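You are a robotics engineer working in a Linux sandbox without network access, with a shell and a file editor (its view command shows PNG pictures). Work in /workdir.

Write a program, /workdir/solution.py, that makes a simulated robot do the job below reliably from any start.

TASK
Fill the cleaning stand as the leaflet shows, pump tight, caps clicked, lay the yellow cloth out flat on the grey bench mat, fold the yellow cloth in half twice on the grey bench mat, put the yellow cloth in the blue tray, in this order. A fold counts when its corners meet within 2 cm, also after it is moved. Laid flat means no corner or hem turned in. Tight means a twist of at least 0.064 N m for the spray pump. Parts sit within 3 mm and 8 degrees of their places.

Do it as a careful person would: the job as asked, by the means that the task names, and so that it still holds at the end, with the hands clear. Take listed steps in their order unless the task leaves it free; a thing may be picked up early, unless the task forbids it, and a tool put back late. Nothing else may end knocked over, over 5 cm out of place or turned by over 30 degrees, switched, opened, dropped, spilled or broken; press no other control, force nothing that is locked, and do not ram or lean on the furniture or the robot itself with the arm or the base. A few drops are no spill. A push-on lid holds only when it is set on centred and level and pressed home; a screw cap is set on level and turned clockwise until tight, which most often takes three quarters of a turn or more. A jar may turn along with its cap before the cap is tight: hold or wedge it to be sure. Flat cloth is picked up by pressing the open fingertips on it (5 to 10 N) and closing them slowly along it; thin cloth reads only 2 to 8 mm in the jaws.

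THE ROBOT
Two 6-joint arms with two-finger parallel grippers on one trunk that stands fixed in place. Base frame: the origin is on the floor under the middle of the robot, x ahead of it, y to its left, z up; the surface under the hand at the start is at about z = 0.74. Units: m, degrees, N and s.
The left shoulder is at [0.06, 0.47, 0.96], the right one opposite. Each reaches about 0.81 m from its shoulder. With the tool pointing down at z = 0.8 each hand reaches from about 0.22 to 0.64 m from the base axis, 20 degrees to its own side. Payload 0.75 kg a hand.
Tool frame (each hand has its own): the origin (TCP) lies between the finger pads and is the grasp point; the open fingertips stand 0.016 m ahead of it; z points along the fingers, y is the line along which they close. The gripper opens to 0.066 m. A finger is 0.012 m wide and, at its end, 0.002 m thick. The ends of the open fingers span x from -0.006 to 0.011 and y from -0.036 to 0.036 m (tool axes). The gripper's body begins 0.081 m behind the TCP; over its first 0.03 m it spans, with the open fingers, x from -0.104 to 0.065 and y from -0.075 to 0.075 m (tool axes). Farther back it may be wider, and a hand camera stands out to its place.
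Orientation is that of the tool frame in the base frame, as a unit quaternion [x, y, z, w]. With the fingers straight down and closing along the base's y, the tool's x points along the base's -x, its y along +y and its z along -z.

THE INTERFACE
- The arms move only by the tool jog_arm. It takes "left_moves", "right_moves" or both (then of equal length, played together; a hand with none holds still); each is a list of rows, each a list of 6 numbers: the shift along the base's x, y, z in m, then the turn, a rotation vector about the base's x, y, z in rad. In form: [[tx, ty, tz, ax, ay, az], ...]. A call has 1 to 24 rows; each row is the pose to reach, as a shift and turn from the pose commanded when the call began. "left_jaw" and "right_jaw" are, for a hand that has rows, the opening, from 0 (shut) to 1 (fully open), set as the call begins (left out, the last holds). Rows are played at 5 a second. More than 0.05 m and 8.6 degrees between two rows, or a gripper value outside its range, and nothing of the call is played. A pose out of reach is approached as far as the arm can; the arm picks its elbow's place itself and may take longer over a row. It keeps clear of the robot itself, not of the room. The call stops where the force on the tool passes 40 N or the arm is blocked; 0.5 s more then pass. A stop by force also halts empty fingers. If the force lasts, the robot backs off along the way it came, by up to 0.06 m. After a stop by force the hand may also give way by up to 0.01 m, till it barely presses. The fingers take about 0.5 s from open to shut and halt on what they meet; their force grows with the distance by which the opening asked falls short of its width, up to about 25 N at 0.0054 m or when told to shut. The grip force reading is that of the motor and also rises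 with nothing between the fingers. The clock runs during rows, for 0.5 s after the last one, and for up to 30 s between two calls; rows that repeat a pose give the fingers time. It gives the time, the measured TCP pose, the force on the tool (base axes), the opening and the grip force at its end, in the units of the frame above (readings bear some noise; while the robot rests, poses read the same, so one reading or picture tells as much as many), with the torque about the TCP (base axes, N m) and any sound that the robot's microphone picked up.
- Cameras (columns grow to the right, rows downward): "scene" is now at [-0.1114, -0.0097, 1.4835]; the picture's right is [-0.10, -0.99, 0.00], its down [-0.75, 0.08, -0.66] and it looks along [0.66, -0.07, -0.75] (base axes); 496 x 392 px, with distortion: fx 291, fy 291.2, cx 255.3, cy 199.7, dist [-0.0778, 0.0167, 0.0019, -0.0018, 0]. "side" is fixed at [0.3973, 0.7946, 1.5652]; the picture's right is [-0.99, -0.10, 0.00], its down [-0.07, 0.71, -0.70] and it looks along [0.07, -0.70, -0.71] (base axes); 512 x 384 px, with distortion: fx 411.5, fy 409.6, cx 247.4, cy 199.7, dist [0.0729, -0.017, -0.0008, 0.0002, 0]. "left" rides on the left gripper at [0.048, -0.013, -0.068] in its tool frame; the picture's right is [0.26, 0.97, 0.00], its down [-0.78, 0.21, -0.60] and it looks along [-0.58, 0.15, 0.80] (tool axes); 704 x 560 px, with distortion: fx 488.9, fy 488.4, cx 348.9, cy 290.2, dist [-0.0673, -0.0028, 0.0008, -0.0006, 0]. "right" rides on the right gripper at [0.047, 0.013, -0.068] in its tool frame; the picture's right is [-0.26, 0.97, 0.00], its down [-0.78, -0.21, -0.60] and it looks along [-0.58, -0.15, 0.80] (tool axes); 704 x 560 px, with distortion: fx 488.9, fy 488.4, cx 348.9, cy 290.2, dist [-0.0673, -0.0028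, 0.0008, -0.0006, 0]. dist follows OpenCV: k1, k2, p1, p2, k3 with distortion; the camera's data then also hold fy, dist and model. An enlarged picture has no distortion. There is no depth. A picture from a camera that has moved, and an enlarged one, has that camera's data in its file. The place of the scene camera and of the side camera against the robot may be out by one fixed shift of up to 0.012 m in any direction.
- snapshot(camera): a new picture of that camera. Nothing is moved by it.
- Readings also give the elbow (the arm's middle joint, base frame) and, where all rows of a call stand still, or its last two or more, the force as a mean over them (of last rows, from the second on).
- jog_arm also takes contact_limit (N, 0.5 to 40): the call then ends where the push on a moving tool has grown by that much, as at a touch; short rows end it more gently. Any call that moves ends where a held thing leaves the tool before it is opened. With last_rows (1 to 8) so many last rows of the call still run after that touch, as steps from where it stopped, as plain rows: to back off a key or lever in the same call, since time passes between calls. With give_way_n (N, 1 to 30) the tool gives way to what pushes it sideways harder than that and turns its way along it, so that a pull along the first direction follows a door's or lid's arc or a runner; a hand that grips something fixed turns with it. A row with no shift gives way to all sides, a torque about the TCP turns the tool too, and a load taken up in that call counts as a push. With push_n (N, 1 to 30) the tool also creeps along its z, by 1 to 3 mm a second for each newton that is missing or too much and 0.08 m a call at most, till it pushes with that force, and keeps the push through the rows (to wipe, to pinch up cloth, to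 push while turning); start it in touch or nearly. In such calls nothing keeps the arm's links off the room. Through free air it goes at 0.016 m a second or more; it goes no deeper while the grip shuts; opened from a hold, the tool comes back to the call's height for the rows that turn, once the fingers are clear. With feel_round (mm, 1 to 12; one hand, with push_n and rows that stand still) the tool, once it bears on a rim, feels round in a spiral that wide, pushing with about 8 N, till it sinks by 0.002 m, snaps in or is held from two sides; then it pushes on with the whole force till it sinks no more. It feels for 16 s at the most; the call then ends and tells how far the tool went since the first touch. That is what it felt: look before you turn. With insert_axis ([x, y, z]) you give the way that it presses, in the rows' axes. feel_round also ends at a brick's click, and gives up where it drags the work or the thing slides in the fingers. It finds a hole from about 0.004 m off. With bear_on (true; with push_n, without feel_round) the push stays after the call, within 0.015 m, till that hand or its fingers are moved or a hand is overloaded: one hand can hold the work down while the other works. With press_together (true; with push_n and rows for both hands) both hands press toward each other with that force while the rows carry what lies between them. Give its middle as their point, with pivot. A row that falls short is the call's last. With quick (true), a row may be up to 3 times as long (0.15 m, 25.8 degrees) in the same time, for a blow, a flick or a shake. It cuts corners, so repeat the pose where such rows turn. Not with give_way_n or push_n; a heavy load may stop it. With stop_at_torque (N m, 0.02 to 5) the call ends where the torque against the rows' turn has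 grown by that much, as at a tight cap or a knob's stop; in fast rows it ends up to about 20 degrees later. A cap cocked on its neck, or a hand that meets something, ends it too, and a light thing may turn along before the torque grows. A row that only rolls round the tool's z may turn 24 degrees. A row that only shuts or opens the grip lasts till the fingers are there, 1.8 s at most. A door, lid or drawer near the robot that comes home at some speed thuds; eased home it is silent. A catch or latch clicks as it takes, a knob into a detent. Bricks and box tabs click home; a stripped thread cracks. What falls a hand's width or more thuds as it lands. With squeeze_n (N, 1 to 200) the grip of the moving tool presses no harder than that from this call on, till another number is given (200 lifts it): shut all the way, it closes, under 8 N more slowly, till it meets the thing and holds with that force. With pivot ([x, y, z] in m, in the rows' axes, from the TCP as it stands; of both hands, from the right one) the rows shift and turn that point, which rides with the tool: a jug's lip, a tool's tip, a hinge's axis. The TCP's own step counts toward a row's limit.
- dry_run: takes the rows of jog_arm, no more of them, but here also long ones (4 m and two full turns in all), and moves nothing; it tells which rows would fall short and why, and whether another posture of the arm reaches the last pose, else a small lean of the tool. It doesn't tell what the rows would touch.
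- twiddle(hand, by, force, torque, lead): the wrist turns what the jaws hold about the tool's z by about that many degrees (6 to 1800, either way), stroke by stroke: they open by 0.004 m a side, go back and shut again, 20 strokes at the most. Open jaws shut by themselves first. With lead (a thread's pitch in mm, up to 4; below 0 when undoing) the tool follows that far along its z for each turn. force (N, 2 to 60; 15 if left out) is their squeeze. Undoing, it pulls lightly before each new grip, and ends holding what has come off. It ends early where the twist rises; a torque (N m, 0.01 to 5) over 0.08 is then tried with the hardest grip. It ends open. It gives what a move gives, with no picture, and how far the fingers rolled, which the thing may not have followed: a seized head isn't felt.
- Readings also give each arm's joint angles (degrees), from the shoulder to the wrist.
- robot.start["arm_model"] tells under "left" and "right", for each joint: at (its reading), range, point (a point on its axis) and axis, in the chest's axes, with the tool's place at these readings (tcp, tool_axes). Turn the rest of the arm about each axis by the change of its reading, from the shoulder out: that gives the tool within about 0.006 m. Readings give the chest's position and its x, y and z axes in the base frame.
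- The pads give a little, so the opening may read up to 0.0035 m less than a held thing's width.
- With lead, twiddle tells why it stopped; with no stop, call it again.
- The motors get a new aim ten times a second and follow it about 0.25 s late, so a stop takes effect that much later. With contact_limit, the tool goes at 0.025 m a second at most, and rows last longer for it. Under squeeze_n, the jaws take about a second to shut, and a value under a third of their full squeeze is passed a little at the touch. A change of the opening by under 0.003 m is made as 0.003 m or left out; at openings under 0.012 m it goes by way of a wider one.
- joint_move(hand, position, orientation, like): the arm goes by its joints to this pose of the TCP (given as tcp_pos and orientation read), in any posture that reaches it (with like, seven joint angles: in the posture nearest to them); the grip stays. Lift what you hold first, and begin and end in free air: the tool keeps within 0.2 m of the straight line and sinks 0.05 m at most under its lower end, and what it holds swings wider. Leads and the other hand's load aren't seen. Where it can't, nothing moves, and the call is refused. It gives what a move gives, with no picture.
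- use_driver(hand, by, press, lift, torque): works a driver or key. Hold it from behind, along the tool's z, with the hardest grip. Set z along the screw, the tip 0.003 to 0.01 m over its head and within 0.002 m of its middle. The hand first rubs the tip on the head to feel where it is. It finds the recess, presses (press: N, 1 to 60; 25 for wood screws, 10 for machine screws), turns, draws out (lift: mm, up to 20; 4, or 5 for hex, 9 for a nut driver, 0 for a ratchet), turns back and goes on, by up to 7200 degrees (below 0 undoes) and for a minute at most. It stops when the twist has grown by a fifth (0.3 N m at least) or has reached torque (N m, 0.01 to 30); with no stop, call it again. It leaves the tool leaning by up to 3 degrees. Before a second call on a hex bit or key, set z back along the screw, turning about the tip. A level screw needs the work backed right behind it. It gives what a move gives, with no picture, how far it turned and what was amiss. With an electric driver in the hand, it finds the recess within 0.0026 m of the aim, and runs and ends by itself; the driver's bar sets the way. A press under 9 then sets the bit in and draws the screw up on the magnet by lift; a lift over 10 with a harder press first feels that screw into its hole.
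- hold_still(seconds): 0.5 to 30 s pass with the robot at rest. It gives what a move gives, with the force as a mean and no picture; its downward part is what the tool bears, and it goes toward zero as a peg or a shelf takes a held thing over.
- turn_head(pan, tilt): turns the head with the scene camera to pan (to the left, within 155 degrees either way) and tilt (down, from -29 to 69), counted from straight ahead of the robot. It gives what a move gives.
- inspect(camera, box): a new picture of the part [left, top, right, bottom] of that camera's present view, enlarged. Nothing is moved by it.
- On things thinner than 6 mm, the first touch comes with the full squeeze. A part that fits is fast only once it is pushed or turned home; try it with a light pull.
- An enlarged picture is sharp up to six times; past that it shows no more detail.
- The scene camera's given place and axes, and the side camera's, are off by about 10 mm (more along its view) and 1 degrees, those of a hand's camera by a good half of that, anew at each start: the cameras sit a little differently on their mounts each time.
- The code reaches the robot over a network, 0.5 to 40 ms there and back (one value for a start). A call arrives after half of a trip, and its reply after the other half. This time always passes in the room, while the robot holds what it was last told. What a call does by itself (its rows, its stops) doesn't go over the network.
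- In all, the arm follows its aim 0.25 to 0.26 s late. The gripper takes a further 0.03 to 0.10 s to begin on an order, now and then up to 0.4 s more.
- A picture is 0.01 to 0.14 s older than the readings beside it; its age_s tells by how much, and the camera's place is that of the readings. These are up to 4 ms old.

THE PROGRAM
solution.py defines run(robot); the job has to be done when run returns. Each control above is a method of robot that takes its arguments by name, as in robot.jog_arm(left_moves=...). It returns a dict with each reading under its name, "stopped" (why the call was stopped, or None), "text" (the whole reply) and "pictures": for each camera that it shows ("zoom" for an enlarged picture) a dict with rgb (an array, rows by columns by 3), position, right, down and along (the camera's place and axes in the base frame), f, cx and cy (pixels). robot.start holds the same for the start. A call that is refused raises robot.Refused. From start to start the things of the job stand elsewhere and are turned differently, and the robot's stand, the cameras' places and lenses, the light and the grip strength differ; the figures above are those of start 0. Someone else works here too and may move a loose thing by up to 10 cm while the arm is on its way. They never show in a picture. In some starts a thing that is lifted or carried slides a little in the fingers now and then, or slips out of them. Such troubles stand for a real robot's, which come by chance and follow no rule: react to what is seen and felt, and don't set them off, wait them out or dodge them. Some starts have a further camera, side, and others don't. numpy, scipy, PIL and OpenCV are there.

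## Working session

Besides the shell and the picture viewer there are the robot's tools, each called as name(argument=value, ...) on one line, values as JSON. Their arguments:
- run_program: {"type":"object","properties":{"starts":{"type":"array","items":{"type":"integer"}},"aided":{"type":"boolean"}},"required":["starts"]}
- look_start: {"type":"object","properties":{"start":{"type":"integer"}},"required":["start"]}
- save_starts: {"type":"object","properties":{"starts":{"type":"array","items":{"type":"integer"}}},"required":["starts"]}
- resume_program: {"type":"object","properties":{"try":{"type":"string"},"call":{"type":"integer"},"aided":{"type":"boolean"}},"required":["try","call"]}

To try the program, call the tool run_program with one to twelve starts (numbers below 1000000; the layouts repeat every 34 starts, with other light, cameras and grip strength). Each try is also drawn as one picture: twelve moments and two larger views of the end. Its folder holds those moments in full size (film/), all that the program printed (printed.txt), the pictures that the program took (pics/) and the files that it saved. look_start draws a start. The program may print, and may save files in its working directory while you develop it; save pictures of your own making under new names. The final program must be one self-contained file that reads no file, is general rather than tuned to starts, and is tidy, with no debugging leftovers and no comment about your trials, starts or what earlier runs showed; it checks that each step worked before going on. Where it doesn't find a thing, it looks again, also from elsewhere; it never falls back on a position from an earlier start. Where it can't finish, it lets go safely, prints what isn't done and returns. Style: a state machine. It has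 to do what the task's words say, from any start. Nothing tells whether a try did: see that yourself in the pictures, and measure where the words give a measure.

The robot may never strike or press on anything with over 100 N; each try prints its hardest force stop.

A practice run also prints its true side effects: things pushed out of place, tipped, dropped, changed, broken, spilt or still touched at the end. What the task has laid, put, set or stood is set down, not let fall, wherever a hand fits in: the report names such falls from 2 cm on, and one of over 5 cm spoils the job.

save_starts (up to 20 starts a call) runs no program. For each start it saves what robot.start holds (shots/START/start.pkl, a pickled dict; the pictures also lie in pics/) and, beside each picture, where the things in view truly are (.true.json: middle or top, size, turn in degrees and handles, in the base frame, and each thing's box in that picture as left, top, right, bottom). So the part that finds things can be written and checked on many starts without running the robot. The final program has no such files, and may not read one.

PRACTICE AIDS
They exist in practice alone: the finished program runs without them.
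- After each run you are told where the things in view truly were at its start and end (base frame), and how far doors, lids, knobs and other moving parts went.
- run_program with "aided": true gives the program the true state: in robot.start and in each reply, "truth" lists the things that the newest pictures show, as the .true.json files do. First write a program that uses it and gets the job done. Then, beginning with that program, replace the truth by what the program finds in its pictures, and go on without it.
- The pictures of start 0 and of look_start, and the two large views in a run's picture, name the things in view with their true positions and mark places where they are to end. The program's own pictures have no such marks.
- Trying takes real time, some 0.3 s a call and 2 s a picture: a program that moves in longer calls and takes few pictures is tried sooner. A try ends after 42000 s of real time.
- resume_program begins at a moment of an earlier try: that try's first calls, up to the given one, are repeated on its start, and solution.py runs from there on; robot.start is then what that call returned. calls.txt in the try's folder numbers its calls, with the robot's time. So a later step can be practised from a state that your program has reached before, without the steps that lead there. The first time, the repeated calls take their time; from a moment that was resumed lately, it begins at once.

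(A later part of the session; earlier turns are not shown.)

```bash
cd /workdir/dev; cat ../parts/p75_stand.py
```

```text
# ---------------------------------------------------------------- filling the stand

CLICK_FORCES = range(9, 76, 6)
COLLAR_GRIP, COLLAR_SQUEEZE = (0.0645, 0.014, 0.002), 16
STROKE_STEP, TURN_BETWEEN_LOOKS = 8 * DEG, 300 * DEG
THREAD_TRAVEL, BOTTLE_PLAY = 0.0035, 0.006
TIGHT_TWIST, STUCK_STROKES = 0.14, 2  # the twist as the wrist reads it, with its own friction
NUDGES = np.array([[0, 0, 0]] * 3 + [[1, 1, 0], [-1, -1, 0], [1, -1, 0], [-1, 1, 0]] * 2) * 1.3 * MM


class Fitter(Mover):
    """Picks the parts up and mounts them."""

    def __init__(self, bench):
        super().__init__(bench)
        self.hand, self.load, self.origin, self.sighted = "left", None, None, None
        self.wedge, self.thread_started, self.stuck = 9, False, 0.0

    @property
    def arm(self):
        return self.cell.arms[self.hand]

    def use(self, hand):
        self.park(set(HANDS) - {hand})
        self.hand = hand

    def glide(self, *legs):
        """Go straight from pose to pose; each leg is a pose and the length of the rows that lead to it."""
        starts = [self.arm.pose] + [pose for pose, _ in legs]
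        self.cell.follow({self.hand: [pose for start, (end, step) in zip(starts, legs)
                                      for pose in straight(self.hand, start, end, step)]})

    def plan(self, name):
        """The next transfer of a part, and whether it leads to the part's seat."""
        start, end = self.bench.things[name].pose, Pose(self.bench.seat(name).p, np.eye(3))
        direct = self.planner.transfer(name, start, end, entry_of(name))
        if direct and direct.cost < 90:
            return direct, True
        relay = self.planner.relay(name, start, end, entry_of(name))
        if not direct and not relay:
            raise Trouble(f"no grip on the {name} is within reach")
        return (relay, False) if relay and (not direct or relay.cost < direct.cost) else (direct, True)

    def hover_over(self, grip, tool, gap):
        """Go near a part with open fingers, and look whether and exactly where it is; returns the tool pose to suit."""
        name = grip.name
        thing = self.bench.things[name]
        before = thing.pose
        self.travel({self.hand: tool * HOVER}, grip.opening(gap))
        views, others = [self.cell.view(self.hand)], self.bench.others(name)
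        self.bench.glimpses = views
        found, seated = Thing(thing.shape, before), self.bench.is_by_seat(name)
        edges = fit_edges(found, views, wobble(1.5 * MM, 1.5 * MM, 2 * DEG), others) if seated else home_in(found, views, others)
        if seated and edges < 0.55:
            found, edges = self.bench.on_seat(name, self.bench.seat(name), views)
        note("  hover", name, edges, before.offset_to(found.pose)[:3] * 1e3)
        if edges < (0.35 if seated else 0.52):
            self.bench.forget(name)
            raise Trouble(f"the {name} is not where it was")
        thing.pose = found.pose
        tool = (found.pose * before.inverse() * tool if is_lying(thing)
                else tool.shifted(found.point(grip.height) - before.world(UP * grip.height)))
        self.check_room(name, tool, -0.002)
        return tool

    def check_room(self, name, tool, least):
        base = [MOUNTS[name][0]] if MOUNTS[name][0] in PARTS else []
        if self.bench.arm_room(self.hand, tool, self.arm.width, [name] + base) < least:
            raise Trouble(f"the {name} needs another grip")

    def reach_round(self, grip, tool):
        """Bring the open fingers round a part."""
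        self.glide((tool.toward(tool * HOVER, 0.25), 0.025), (tool, 0.008))
        note("  at", self.arm.pose.offset_to(tool)[:3] * 1e3)
        if length(self.arm.pose.p - tool.p) > 0.007:
            raise Trouble(f"the fingers did not get round the {grip.name}")

    def close_on(self, grip, squeeze):
        opening, self.cell.heard, self.bench.glimpses = self.arm.width, "", []
        self.cell.grip({self.hand: 0}, 2, squeeze_n=squeeze)
        note("  width", self.arm.width * 1e3, grip.width * 1e3)
        if not 0.65 * grip.width < self.arm.width < grip.width + 0.004:
            self.let_go(opening)
            self.bench.glimpses = [self.cell.view(self.hand)]
            self.bench.forget(grip.name)
            raise Trouble(f"the fingers did not close on the {grip.name}")

    def pick(self, transfer):
        grip = transfer.grip
        self.use(transfer.hand)
        self.reach_round(grip, self.hover_over(grip, transfer.pick.tool, transfer.pick.gap))
        self.close_on(grip, grip.part.squeeze)
        part = self.bench.things.pop(grip.name)
        axis = self.arm.pose.R.T @ part.pose.R[:, 2] * [1, 0, 1]
        middle = self.arm.pose.local(part.point(grip.height)) * [1, 0, 1]
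        grip.held = Pose(middle - unit(axis) * grip.height, turn_between(grip.held.R[:, 2], axis) @ grip.held.R)
        self.load, self.origin = grip, part.pose
        self.glide((self.arm.pose.shifted(UP * 0.03), 0.012))
        self.check_hold()

    def has_lost_load(self):
        return self.arm.width < self.load.width * (0.78 if "left the tool" in self.cell.heard else 0.4)

    def check_hold(self):
        if self.has_lost_load():
            raise Trouble(f"the {self.load.name} has slipped out of the fingers")

    def carry(self, goal):
        self.travel({self.hand: goal}, load=self.load)
        self.check_hold()

    def let_go(self, width):
        """Open the fingers and draw them back."""
        self.cell.grip({self.hand: width}, squeeze_n=200)
        self.load = None
        clear = self.arm.pose * HOVER
        self.glide((self.arm.pose.toward(clear, 0.3), 0.01), (clear, 0.025))
        if not self.arm.anchored:
            self.cell.anchor(self.hand, clear)

    def set_down(self, tool, place):
        """Put the load down at a place on the bench, with the tool about at that pose."""
        def sight():
            self.refit_load([self.cell.view(self.hand)])
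            return place

        grip, block = self.load, self.bench.things.get("block")
        if block and block.distance(place.p[None])[0] < 0:
            self.carry(tool.shifted(UP * 0.045))
            self.insert(sight, block.shape.height - HOLE_FLOOR)
        else:
            self.carry(tool.shifted(UP * 0.028))
            self.glide((self.tool_for(sight()).shifted(-UP * 0.002), 0.007))
        self.let_go(grip.opening(0.012))
        self.bench.things[grip.name] = Thing(grip.part.shape, place)
        if home_in(self.bench.things[grip.name], [self.cell.view(self.hand)], self.bench.others(grip.name)) < 0.45:
            self.bench.forget(grip.name)
            raise Trouble(f"the {grip.name} did not stay where it was put")

    def put_back(self):
        """Put the load down where it was taken, or else on a free spot; if that has failed before, right below the hand."""
        grip, origin, self.origin = self.load, self.origin, None
        if self.has_lost_load():
            self.let_go(grip.opening(0.012))
            self.bench.glimpses = [self.cell.view(self.hand)]
            return
        for place in [origin] + self.planner.free_places(grip.name) if origin else []:
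            stance = self.planner.stance(self.hand, grip, place, LEAVING_GAPS, 0.03)
            if stance.tool:
                return self.set_down(stance.tool, place)
        drop = (self.arm.pose * grip.held).world(grip.part.skin)[:, 2].min() - TABLE
        path = straight(self.hand, self.arm.pose, self.arm.pose.shifted(-UP * drop), 0.007)
        self.cell.play({self.hand: self.arm.aims_along(path)}, contact_limit=20)
        self.let_go(grip.opening(0.012))

    def tool_for(self, place):
        """The tool pose, turned as little as may be, that holds the load's axis on that of the place."""
        held, tool = self.load.held, self.arm.pose
        R = turn_between(tool.R @ held.R[:, 2], place.R[:, 2]) @ tool.R
        return Pose(place.p - R @ held.p, R)

    def refit_load(self, views):
        """Find how the part sits in the fingers now."""
        grip, held, tool, others = self.load, self.load.held, self.arm.pose, self.bench.others()
        thing, pivot = Thing(grip.part.held_shape, tool * held), tool.R @ held.R[:, 2] * grip.height
        x, y, z = tool.R.T
        freedom = twists([x * 1.5 * MM, y * 0.5 * MM, z * 1.5 * MM], [y * 2.5 * DEG, x * 0.7 * DEG, z * 0.7 * DEG], pivot)
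        edges = fit_edges(thing, views, freedom, others)
        if edges < 0.6:
            other = Thing(thing.shape, tool * held)
            for step in (2.0, 1.0):
                steps = np.arange(-6, 7)[:, None] * step
                take_best(other, views, grid_of(twists(steps * x * MM), twists(steps * z * MM),
                                                twists(turns=steps * y * 2 * DEG, about=pivot)), others, step * MM)
            edges, thing = max((edges, thing), (fit_edges(other, views, freedom, others) - 0.03, other), key=lambda pair: pair[0])
        note("  in hand", edges, (tool.inverse() * thing.pose).p * 1e3 - held.p * 1e3,
             angle_between(thing.pose.R[:, 2], tool.R @ held.R[:, 2]) / DEG)
        if edges > 0.42:
            grip.held = tool.inverse() * thing.pose

    def range_load(self, hand_view, head_view):
        """The hand's camera tells poorly how far off the load's foot is; the head's camera may tell it better."""
        tool, others = self.arm.pose, self.bench.others()
        first, second = (Thing(self.load.part.held_shape, tool * self.load.held) for _ in range(2))
        ray = unit(first.pose.p - hand_view.pose.p)
        side = unit(np.cross(ray, first.pose.p - head_view.pose.p))
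        steps = np.arange(-5, 6)[:, None] * MM
        take_best(second, [head_view], grid_of(twists(steps * 0.8 * ray), twists(steps * 0.5 * side)), others)
        shares = [fit_edges(thing, [head_view], twists([ray * slack, side * slack / 2]), others, (1.2, 0.9))
                  for thing, slack in ((first, 0.1 * MM), (second, 1.5 * MM))]
        note("  ranged", np.round(shares, 2), (second.pose.p - first.pose.p) * 1e3)
        if shares[1] > max(0.55, shares[0] + 0.12):
            self.load.held = tool.inverse() * second.pose

    def sight_seat(self):
        """Look at the held part and its seat together; returns the seat as the hand's camera has it."""
        bench, name = self.bench, self.load.name
        base_name = MOUNTS[name][0]
        base = bench.things[base_name]
        rim = seat_of(name, base).p + UP * entry_of(name)
        views = [self.cell.view(self.hand), self.cell.view("scene", rim + UP * 0.02, 0.07)]
        others = bench.others(base_name) + [Thing(PARTS[name].shape, self.arm.pose * self.load.held)]
        if base_name != "stand":
            note("  base", fit_edges(base, views, wobble(0.7 * MM, 0.5 * MM, 1 * DEG), others))
        near = Thing(base.shape, base.pose)
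        near_edges = fit_edges(near, views[:1], twists(np.diag([1.5, 1.5, 0.5]) * MM), others)
        far = Thing(base.shape, near.pose)
        far_edges = fit_edges(far, views[1:], twists(views[1].pose.R.T[:2] * 2 * MM), others)
        note("  sight", near_edges, far_edges, (near.pose.p - base.pose.p) * 1e3, (far.pose.p - near.pose.p) * 1e3)
        if base_name == "stand" and max(near_edges, far_edges) < 0.4:
            raise Trouble("the stand is not where it was")
        if not self.sighted or min(near_edges, far_edges) > 0.6:
            self.sighted = seat_of(name, near), near.pose.p - far.pose.p
        seat, head_error = self.sighted
        views[1].pose = views[1].pose.shifted(head_error)
        self.refit_load(views)
        self.range_load(*views)
        return seat

    def insert(self, sight, entry):
        """Lower the load that deep into the seat that sight returns; where it lands on the rim, lift it and look again.

        A part that lands on the rim tips toward the hole and takes the hand along, which shows the way.
        """
        hint, caught = np.zeros(3), max(entry - 0.0075, 0.003)
        self.cell.heard, self.sighted = "", None
        for nudge in NUDGES:
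            seat, width = sight(), self.arm.width
            goal = self.tool_for(Pose(seat.p + nudge + hint, np.eye(3)))
            self.check_room(self.load.name, goal, -0.005)
            self.glide((goal.shifted(UP * (entry + 0.006)), 0.008), (goal.shifted(UP * caught), 0.004))
            off = self.arm.pose.p - goal.p - UP * caught
            note("  caught", off * 1e3)
            hint = unit(at_height(off, 0)) * 1.0 * MM if length(off[:2]) > 2 * MM else hint / 2
            if off[2] < 1.3 * MM and (length(off[:2]) < 2.8 * MM or off[2] < -2 * MM):
                self.glide((goal.shifted(-UP * 0.0015), 0.005))
                note("  in", goal.offset_to(self.arm.pose)[:3] * 1e3, (self.arm.width - width) * 1e3)
                if self.arm.pose.p[2] < goal.p[2] + 0.006 and self.arm.width > width - 0.002:
                    return seat
            self.glide((goal.shifted(UP * (entry + 0.017)), 0.008))
            self.check_hold()
        raise Trouble(f"the {self.load.name} does not go into its place")

    def press_home(self, name):
        """Press on the cap with the shut fingertips, harder and harder, till it clicks; returns whether it did."""
        cap, R = self.bench.things[name], self.arm.pose.R
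        tips = np.concatenate(finger_pieces(0)[:2]) @ R.T
        weights = np.exp((tips[:, 2].min() - tips[:, 2]) / (0.7 * MM))
        touch = Pose(cap.point(cap.shape.height) - weights @ tips / weights.sum(), R)
        self.travel({self.hand: touch.shifted(UP * 0.025)}, 0)
        self.cell.heard = ""
        self.glide((touch.shifted(UP * 0.008), 0.008), (touch.shifted(-UP * 0.001), 0.003))
        rest = self.arm.aim
        for force in CLICK_FORCES:
            if "snap" not in self.cell.heard and self.arm.anchored and self.arm.force[2] < 33:
                self.cell.play({self.hand: [rest + self.arm.pushing(-UP * force)] * 2})
                note("  press", force, (self.arm.pose.p - touch.p) * 1e3, self.arm.force)
        self.glide((self.arm.pose.shifted(UP * 0.02), 0.008))
        self.let_go(0.04)
        return "snap" in self.cell.heard

    def check_mount(self, name, seat):
        """Look whether the part sits in its place; if it leans or stands proud there, note how."""
        thing, edges = self.bench.on_seat(name, seat, [self.cell.view(self.hand)])
        note("  mounted", name, edges, (thing.pose.p - seat.p) * 1e3, angle_between(thing.pose.R[:, 2], UP) / DEG)
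        if edges < 0.4:
            self.bench.forget(name)
            raise Trouble(f"the {name} is not in its place")
        self.bench.things[name] = thing
        if not sits_right(name, thing, seat):
            self.bench.mounted.discard(name)
            raise Trouble(f"the {name} does not sit right")
        if name in HOLES:
            thing.pose.p[2] = seat.p[2]
        self.bench.mounted.add(name)

    def screwing_stroke(self):
        """A grip on the pump's collar from above, and the longest clockwise run of tool poses that is clear."""
        pump, best = self.bench.things["spray pump"], (0, None, None)
        for lean, bend in itertools.product((0, 8, 16, 24), (24, 16)):
            handicap = lean / 2 + 24 - bend
            if best[0] + handicap < 30:
                grip = Grip("spray pump", lean * DEG, *COLLAR_GRIP)
                tools = [Pose(pump.point(grip.height) - UP * grip.height, rot_z(-yaw)) * grip.held.inverse()
                         for yaw in np.arange(0, 2 * np.pi, STROKE_STEP)]
                clear = [all(within_reach("left", pose, bend * DEG) and self.bench.arm_room(
                    "left", pose, grip.opening(0.014), ["spray pump", "spray bottle"]) > 0.003
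                    for pose in (tool, tool * HOVER)) for tool in tools]
                for fits, run in itertools.groupby(zip(clear * 2, tools * 2), key=lambda pair: pair[0]):
                    run = [tool for _, tool in run]
                    if fits and len(run) > 7 and (len(run) - handicap > best[0] or not best[1]):
                        best = len(run) - handicap, grip, run
        if not best[1]:
            raise Trouble("the hand has no room to turn the pump")
        return best[1:]

    def wedging(self, aim):
        """How the wrist has to be led aside for one finger to jam the bottle in its hole.

        The push goes against the way that the wrist swings, so that it takes from the joints' friction in the force reading.
        """
        side = -unit(at_height(forward(self.hand, aim).R[:, 1], 0))
        wrist = jacobian(self.hand, aim)[:3, 3:5]
        lead = np.linalg.lstsq(wrist, side * BOTTLE_PLAY, rcond=None)[0] + COMPLIANCE[3:5] * (self.wedge * side @ wrist)
        return np.r_[0, 0, 0, lead, 0]

    def twist(self, tools):
        """Turn the held pump through these poses till it sticks; returns how many it went through.

        To start the thread, the pump is pressed down, and at first not wedged.
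        """
        arm, starting, done, stiff, free = self.arm, not self.thread_started, 0, 0, False
        plain = np.array(arm.aims_along([tool.shifted(-UP * 0.002 * starting) for tool in tools]))
        plain += arm.pushing(-UP * 4) * starting
        aims = [aim + self.wedging(aim) * (ramp(k, 6, 12) if starting else 1) for k, aim in enumerate(plain)]
        self.thread_started = True
        while done < len(aims) and stiff < 2:
            rows = aims[done:done + (2 if stiff else 3 if self.stuck else 5)]
            stopped = self.cell.play({self.hand: rows})
            if stopped or arm.width < 0.018:
                self.wedge *= 0.75 if stopped and "force" in stopped else 1
                self.stuck += stiff - 0.5 * (free and stiff)
                self.shake_off()
                raise Trouble("the stroke was cut short")
            done += len(rows)
            twist = -arm.torque @ forward(self.hand, arm.q).R[:, 2]
            note("  twisted", done, "%.2f" % twist, tools[done - 1].offset_to(arm.pose)[:3] * 1e3, arm.force, arm.width)
            probe("twist")
            stiff = stiff + 1 if twist > TIGHT_TWIST else 0
            free = free or done > 3 and not stiff
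        self.stuck = max(self.stuck + (stiff == 2) - 0.5 * free, 0)
        self.cell.play({self.hand: [plain[done - 1]]})
        return done

    def shake_off(self):
        """Open the fingers as wide as there is room, for the collar may cling to a fingertip."""
        roomy = [width for width in (0.044, 0.048, 0.054)
                 if self.bench.arm_room(self.hand, self.arm.pose, width, ["spray pump", "spray bottle"]) > 0.001]
        self.cell.grip({self.hand: max(roomy, default=0.04)}, 2, squeeze_n=200)

    def tighten(self):
        """Screw the pump on till stroke after stroke sticks, or it is time to look at it; returns whether they did.

        A stroke that sticks only after some way counts half: the pump may just have come home, or the bottle has turned along.
        """
        self.use("left")
        grip, tools = self.screwing_stroke()
        first = self.hover_over(grip, tools[0], 0.014)
        tools = [tool.shifted(first.p - tools[0].p) for tool in tools]
        turned = 0
        while True:
            self.reach_round(grip, tools[0])
            self.close_on(grip, COLLAR_SQUEEZE)
            done = self.twist(tools)
            self.shake_off()
            turned += done * STROKE_STEP
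            if self.stuck >= STUCK_STROKES or turned > TURN_BETWEEN_LOOKS * (1 + self.stuck):
                self.let_go(grip.opening(0.014))
                return self.stuck >= STUCK_STROKES
            self.cell.grip({self.hand: grip.opening(0.014)})
            self.cell.follow({self.hand: [tool.toward(tool * HOVER, 0.2) for tool in tools[done - 1::-1]]})

    def screwed_down(self):
        """How far the pump has gone down the bottle's neck."""
        seat = self.bench.seat("spray pump")
        self.check_mount("spray pump", seat)
        return seat.p[2] - self.bench.things["spray pump"].pose.p[2]
```

```bash
cd /workdir/dev; diff ../parts_017/p75_stand.py ../parts/p75_stand.py | grep -n -i -B1 -A6 "wedge" | head -60; python3 nt.py 021_87 175 330 "twisted|Trouble|TRUE twist" | cut -c1-110 | head -50; python3 nt.py 017_78 50 175 "twisted|Trouble|screwed" | cut -c1-90
```

```text
[180 233s] twisted 3 0.11 [ 4.35 -1.34 1.87] [ 5.6 -6.3 0.1] 0.0218
[181 233s] TRUE twist Tz 0.12 lag 0.78 pump 9.0 bottle -163.0 rel 172.0 z 0.804 0.787 tilt 3 3
[182 234s] twisted 6 0.07 [ 5.43 -4. 2.51] [-25.2 7.3 4.4] 0.0216
[183 234s] TRUE twist Tz 0.07 lag 0.64 pump -2.0 bottle -174.0 rel 172.0 z 0.804 0.787 tilt 4 4
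[184 236s] twisted 9 0.09 [ 4.2 -7.66 2.25] [-25. 7.2 8.5] 0.021
[185 236s] TRUE twist Tz 0.09 lag 0.56 pump -11.0 bottle 177.0 rel 172.0 z 0.804 0.787 tilt 5 5
[187 240s] Trouble in tighten: the stroke was cut short.
[199 257s] twisted 3 0.09 [ 5.18 -0.58 3.8 ] [-18.7 5.6 6.8] 0.0216
[200 257s] TRUE twist Tz 0.11 lag 0.67 pump -16.0 bottle 171.0 rel 173.0 z 0.804 0.787 tilt 4 4
[201 258s] twisted 6 0.01 [ 5.47 -5.36 3.82] [-28.6 7.9 7.9] 0.0216
[202 258s] TRUE twist Tz 0.01 lag 0.63 pump -16.0 bottle 171.0 rel 173.0 z 0.804 0.787 tilt 4 4
[203 259s] twisted 9 0.04 [ 2.61 -10.29 3.14] [-12.4 1.1 12.5] 0.0192
[204 259s] TRUE twist Tz 0.05 lag 0.33 pump -16.0 bottle 172.0 rel 172.0 z 0.804 0.787 tilt 4 4
[206 263s] Trouble in tighten: the stroke was cut short.
[218 280s] twisted 3 0.01 [ 4.19 -1.52 2.44] [-21.1 7.1 5.3] 0.0216
[219 280s] TRUE twist Tz 0.01 lag 0.76 pump -21.0 bottle 167.0 rel 172.0 z 0.804 0.787 tilt 3 3
[220 281s] twisted 6 0.07 [ 4.79 -5.71 2.47] [-14. 2.5 9.9] 0.0216
[221 281s] TRUE twist Tz 0.07 lag 0.63 pump -23.0 bottle 165.0 rel 172.0 z 0.804 0.787 tilt 3 3
[222 283s] twisted 9 0.14 [ 1.35 -10.99 1.28] [-22.4 5.6 8.4] 0.0184
[223 283s] TRUE twist Tz 0.14 lag 0.55 pump -23.0 bottle 165.0 rel 172.0 z 0.804 0.787 tilt 3 3
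[225 285s] Trouble in tighten: the stroke was cut short.
[237 303s] twisted 3 0.11 [ 4.79 -0.93 2.19] [-15.5 3.4 7. ] 0.0216
[238 303s] TRUE twist Tz 0.12 lag 0.60 pump -39.0 bottle 148.0 rel 173.0 z 0.804 0.787 tilt 4 4
[239 304s] twisted 6 0.09 [ 5.32 -4.2 2.15] [-13.6 3.2 8.4] 0.0216
[240 304s] TRUE twist Tz 0.1 lag 0.58 pump -44.0 bottle 144.0 rel 172.0 z 0.804 0.787 tilt 4 4
[241 306s] twisted 9 0.12 [ 3.26 -7.95 2.07] [-23.7 6.9 8.1] 0.0204
[242 306s] TRUE twist Tz 0.12 lag 0.49 pump -44.0 bottle 144.0 rel 172.0 z 0.804 0.787 tilt 4 4
[244 309s] Trouble in tighten: the stroke was cut short.
[256 326s] twisted 3 0.02 [ 4.69 -1.01 4. ] [-14.6 3.6 8.1] 0.0216
[257 326s] TRUE twist Tz 0.04 lag 0.55 pump -54.0 bottle 134.0 rel 172.0 z 0.804 0.787 tilt 3 3
[258 327s] twisted 6 0.12 [ 5.49 -4.66 3.86] [-9.3 1.2 10.3] 0.0218
[259 327s] TRUE twist Tz 0.14 lag 0.80 pump -56.0 bottle 131.0 rel 173.0 z 0.804 0.787 tilt 3 4
[261 330s] Trouble in tighten: the stroke was cut short.
[273 347s] twisted 3 0.13 [ 4.52 -1.53 1.46] [-10.3 1.3 9.3] 0.0216
[274 347s] TRUE twist Tz 0.15 lag 0.84 pump -71.0 bottle 116.0 rel 173.0 z 0.804 0.787 tilt 3 3
[275 348s] twisted 6 0.10 [ 4.77 -4.92 1.54] [-27.3 9.4 6.8] 0.022
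[276 348s] TRUE twist Tz 0.1 lag 0.50 pump -82.0 bottle 106.0 rel 172.0 z 0.804 0.787 tilt 4 4
[277 350s] twisted 9 0.09 [ 2.7 -8.04 1.3 ] [-13.7 3. 10.9] 0.0208
[278 350s] TRUE twist Tz 0.09 lag 0.82 pump -82.0 bottle 106.0 rel 172.0 z 0.804 0.787 tilt 4 4
[280 353s] Trouble in tighten: the stroke was cut short.
[292 370s] twisted 3 0.11 [ 3.93 -0.4 4.08] [-11.3 2.6 8.7] 0.0216
[293 370s] TRUE twist Tz 0.13 lag 0.64 pump -98.0 bottle 90.0 rel 172.0 z 0.804 0.787 tilt 2 2
[294 371s] twisted 6 0.07 [ 5.58 -4.47 4.18] [-18.3 5.8 8.2] 0.0216
[295 371s] TRUE twist Tz 0.08 lag 0.59 pump -106.0 bottle 82.0 rel 172.0 z 0.804 0.787 tilt 4 4
[296 373s] twisted 9 0.05 [ 3.08 -9.24 3.56] [-21.3 4.6 8.8] 0.0196
[297 373s] TRUE twist Tz 0.05 lag 0.22 pump -105.0 bottle 83.0 rel 172.0 z 0.804 0.787 tilt 4 4
[299 377s] Trouble in tighten: the stroke was cut short.
[311 394s] twisted 3 0.06 [ 4.56 -0.62 1.54] [-21.1 7.3 5.7] 0.0218
[312 394s] TRUE twist Tz 0.06 lag 0.55 pump -118.0 bottle 69.0 rel 173.0 z 0.804 0.787 tilt 3 3
[313 395s] twisted 6 0.06 [ 5.1 -3.77 1.55] [-10.5 2.3 7.5] 0.0218
[60 91s] twisted 5 0.01 [-1.1 0.54 -6.18] [ 20.8 -14.6 -1.8] 0.0214
[62 92s] twisted 10 0.01 [-1.04 1.28 -6.38] [ 4.8 -5.2 -5.7] 0.0214
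[64 94s] twisted 15 0.02 [ 4.22 -1.87 -6.32] [-20.9 10. 2.1] 0.0218
[66 96s] twisted 20 0.07 [ 3.94 -4.36 -6.97] [-30.6 16.9 5.1] 0.0218
[68 96s] twisted 21 0.11 [ 3.84 -5.16 -7.24] [-32.1 17.2 6.2] 0.0218
[75 107s] twisted 5 0.05 [-4.1 4.71 -2.45] [ 23.4 -19.6 -6. ] 0.0223
[77 109s] twisted 10 -0.00 [ 1.26 4.74 -2.18] [ 12.6 -13.5 -4.6] 0.0219
[79 110s] twisted 15 0.00 [ 5.64 -0.17 -1.94] [-21.2 11.1 -0.2] 0.0219
[81 112s] twisted 20 0.11 [ 5.03 -5.57 -2.97] [-25.6 13.3 -0.5] 0.0221
[83 112s] twisted 21 0.07 [ 5.42 -5.9 -3.02] [-27.3 14.3 0.6] 0.0223
[89 116s] screwed False 1.9527075442441477
[94 126s] twisted 5 0.05 [-0.62 5.47 1.05] [ 4.8 -6.4 5.7] 0.0219
[96 127s] twisted 10 0.01 [ 3.88 3.27 -2.52] [-23.7 12.6 0.6] 0.0219
[98 129s] twisted 15 0.05 [ 4.82 -1.83 -5.65] [11.3 -9.9 9.7] 0.0218
[100 130s] twisted 17 0.12 [ 4.81 -2.92 -5.72] [-8.2 3.2 7.8] 0.0218
[107 140s] twisted 5 0.07 [-1.35 4.93 -2.41] [-17.5 10.1 -1. ] 0.0219
[109 142s] twisted 10 0.08 [ 3.9 2.65 -3.41] [-8.7 2.2 1.5] 0.0219
[111 143s] twisted 15 0.08 [ 4.2 -3.64 -5.9 ] [ 12.9 -11.6 10.8] 0.0216
[113 144s] twisted 17 0.13 [ 3.86 -4.53 -6. ] [ 9.9 -8.3 11. ] 0.0218
[120 155s] twisted 5 0.02 [-2.65 3.86 -1.16] [-17.6 8.7 0.7] 0.0218
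[122 156s] twisted 10 0.05 [ 3.76 1.7 -2.17] [ 14.3 -14.4 10.2] 0.0218
[124 158s] twisted 15 0.04 [ 4.34 -0.87 -3.17] [-13.1 6.1 6.1] 0.0218
[126 159s] twisted 17 0.05 [ 4.72 -1.58 -3.3 ] [-19.6 11.8 8.3] 0.0218
[132 162s] screwed False 5.248963822120034
[137 172s] twisted 5 0.06 [-1.89 4.77 0.74] [-18.2 8.9 0.9] 0.024
[139 174s] twisted 10 0.04 [ 1.88 0.46 -3.44] [-21.1 9.9 -0.4] 0.0214
[141 176s] twisted 15 0.20 [ 3.05 -4.09 -3.42] [ 3.8 -8. 10.6] 0.0214
[143 176s] twisted 17 0.22 [ 3.04 -4.61 -3.35] [-4.6 -0.7 14.8] 0.0214
[150 186s] twisted 3 0.01 [-2.73 3.71 1.59] [-1.5 -1. -7.7] 0.024
[152 188s] twisted 6 0.03 [-1.12 3.96 -1.12] [-19. 9.1 0.8] 0.0236
[154 189s] twisted 9 0.07 [ 1.59 2.04 -3.9 ] [ 2. -5.7 4.9] 0.0235
[156 191s] twisted 12 0.12 [ 3.45 -1.15 -4.79] [ 5.2 -9.1 7. ] 0.0233
[158 192s] twisted 15 0.16 [ 4.33 -3.65 -4.98] [ 11.6 -11.7 12.1] 0.0235
[160 193s] twisted 17 0.23 [ 3.8 -4.38 -4.84] [ 5.6 -6.3 9.4] 0.0236
[167 203s] twisted 3 0.04 [-4.02 3.44 -1.13] [ 0.6 -3.5 -7.9] 0.024
[169 204s] twisted 6 0.08 [-1.64 4.23 -1.98] [-20.7 9.9 -1.2] 0.0236
[171 206s] twisted 9 0.03 [ 1.42 3.07 -3.93] [-11.8 4.3 1. ] 0.0235
[173 207s] twisted 12 0.15 [ 3.52 -0.88 -3.71] [-13.4 5.2 4.1] 0.0233
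[175 208s] twisted 14 0.19 [ 4.41 -1.43 -4.7 ] [-4.9 -1.1 9.8] 0.024
```

```bash
cd /workdir; ls; wc -l parts/*
```

```text
dev
out
parts
parts_013
parts_014
parts_015
parts_016
parts_017
parts_020
parts_021
pics
runs
shots
solution.py
start0
   210 parts/p00_base.py
    66 parts/p10_kin.py
    80 parts/p20_body.py
   171 parts/p30_calib.py
    61 parts/p31_fingers.py
   201 parts/p40_arm.py
   258 parts/p50_shapes.py
   151 parts/p55_things.py
   192 parts/p60_see.py
   203 parts/p65_bench.py
   142 parts/p70_plan.py
    41 parts/p72_mover.py
   367 parts/p75_stand.py
   121 parts/p80_outline.py
   587 parts/p85_cloth.py
   204 parts/p90_job.py
  3055 total
```

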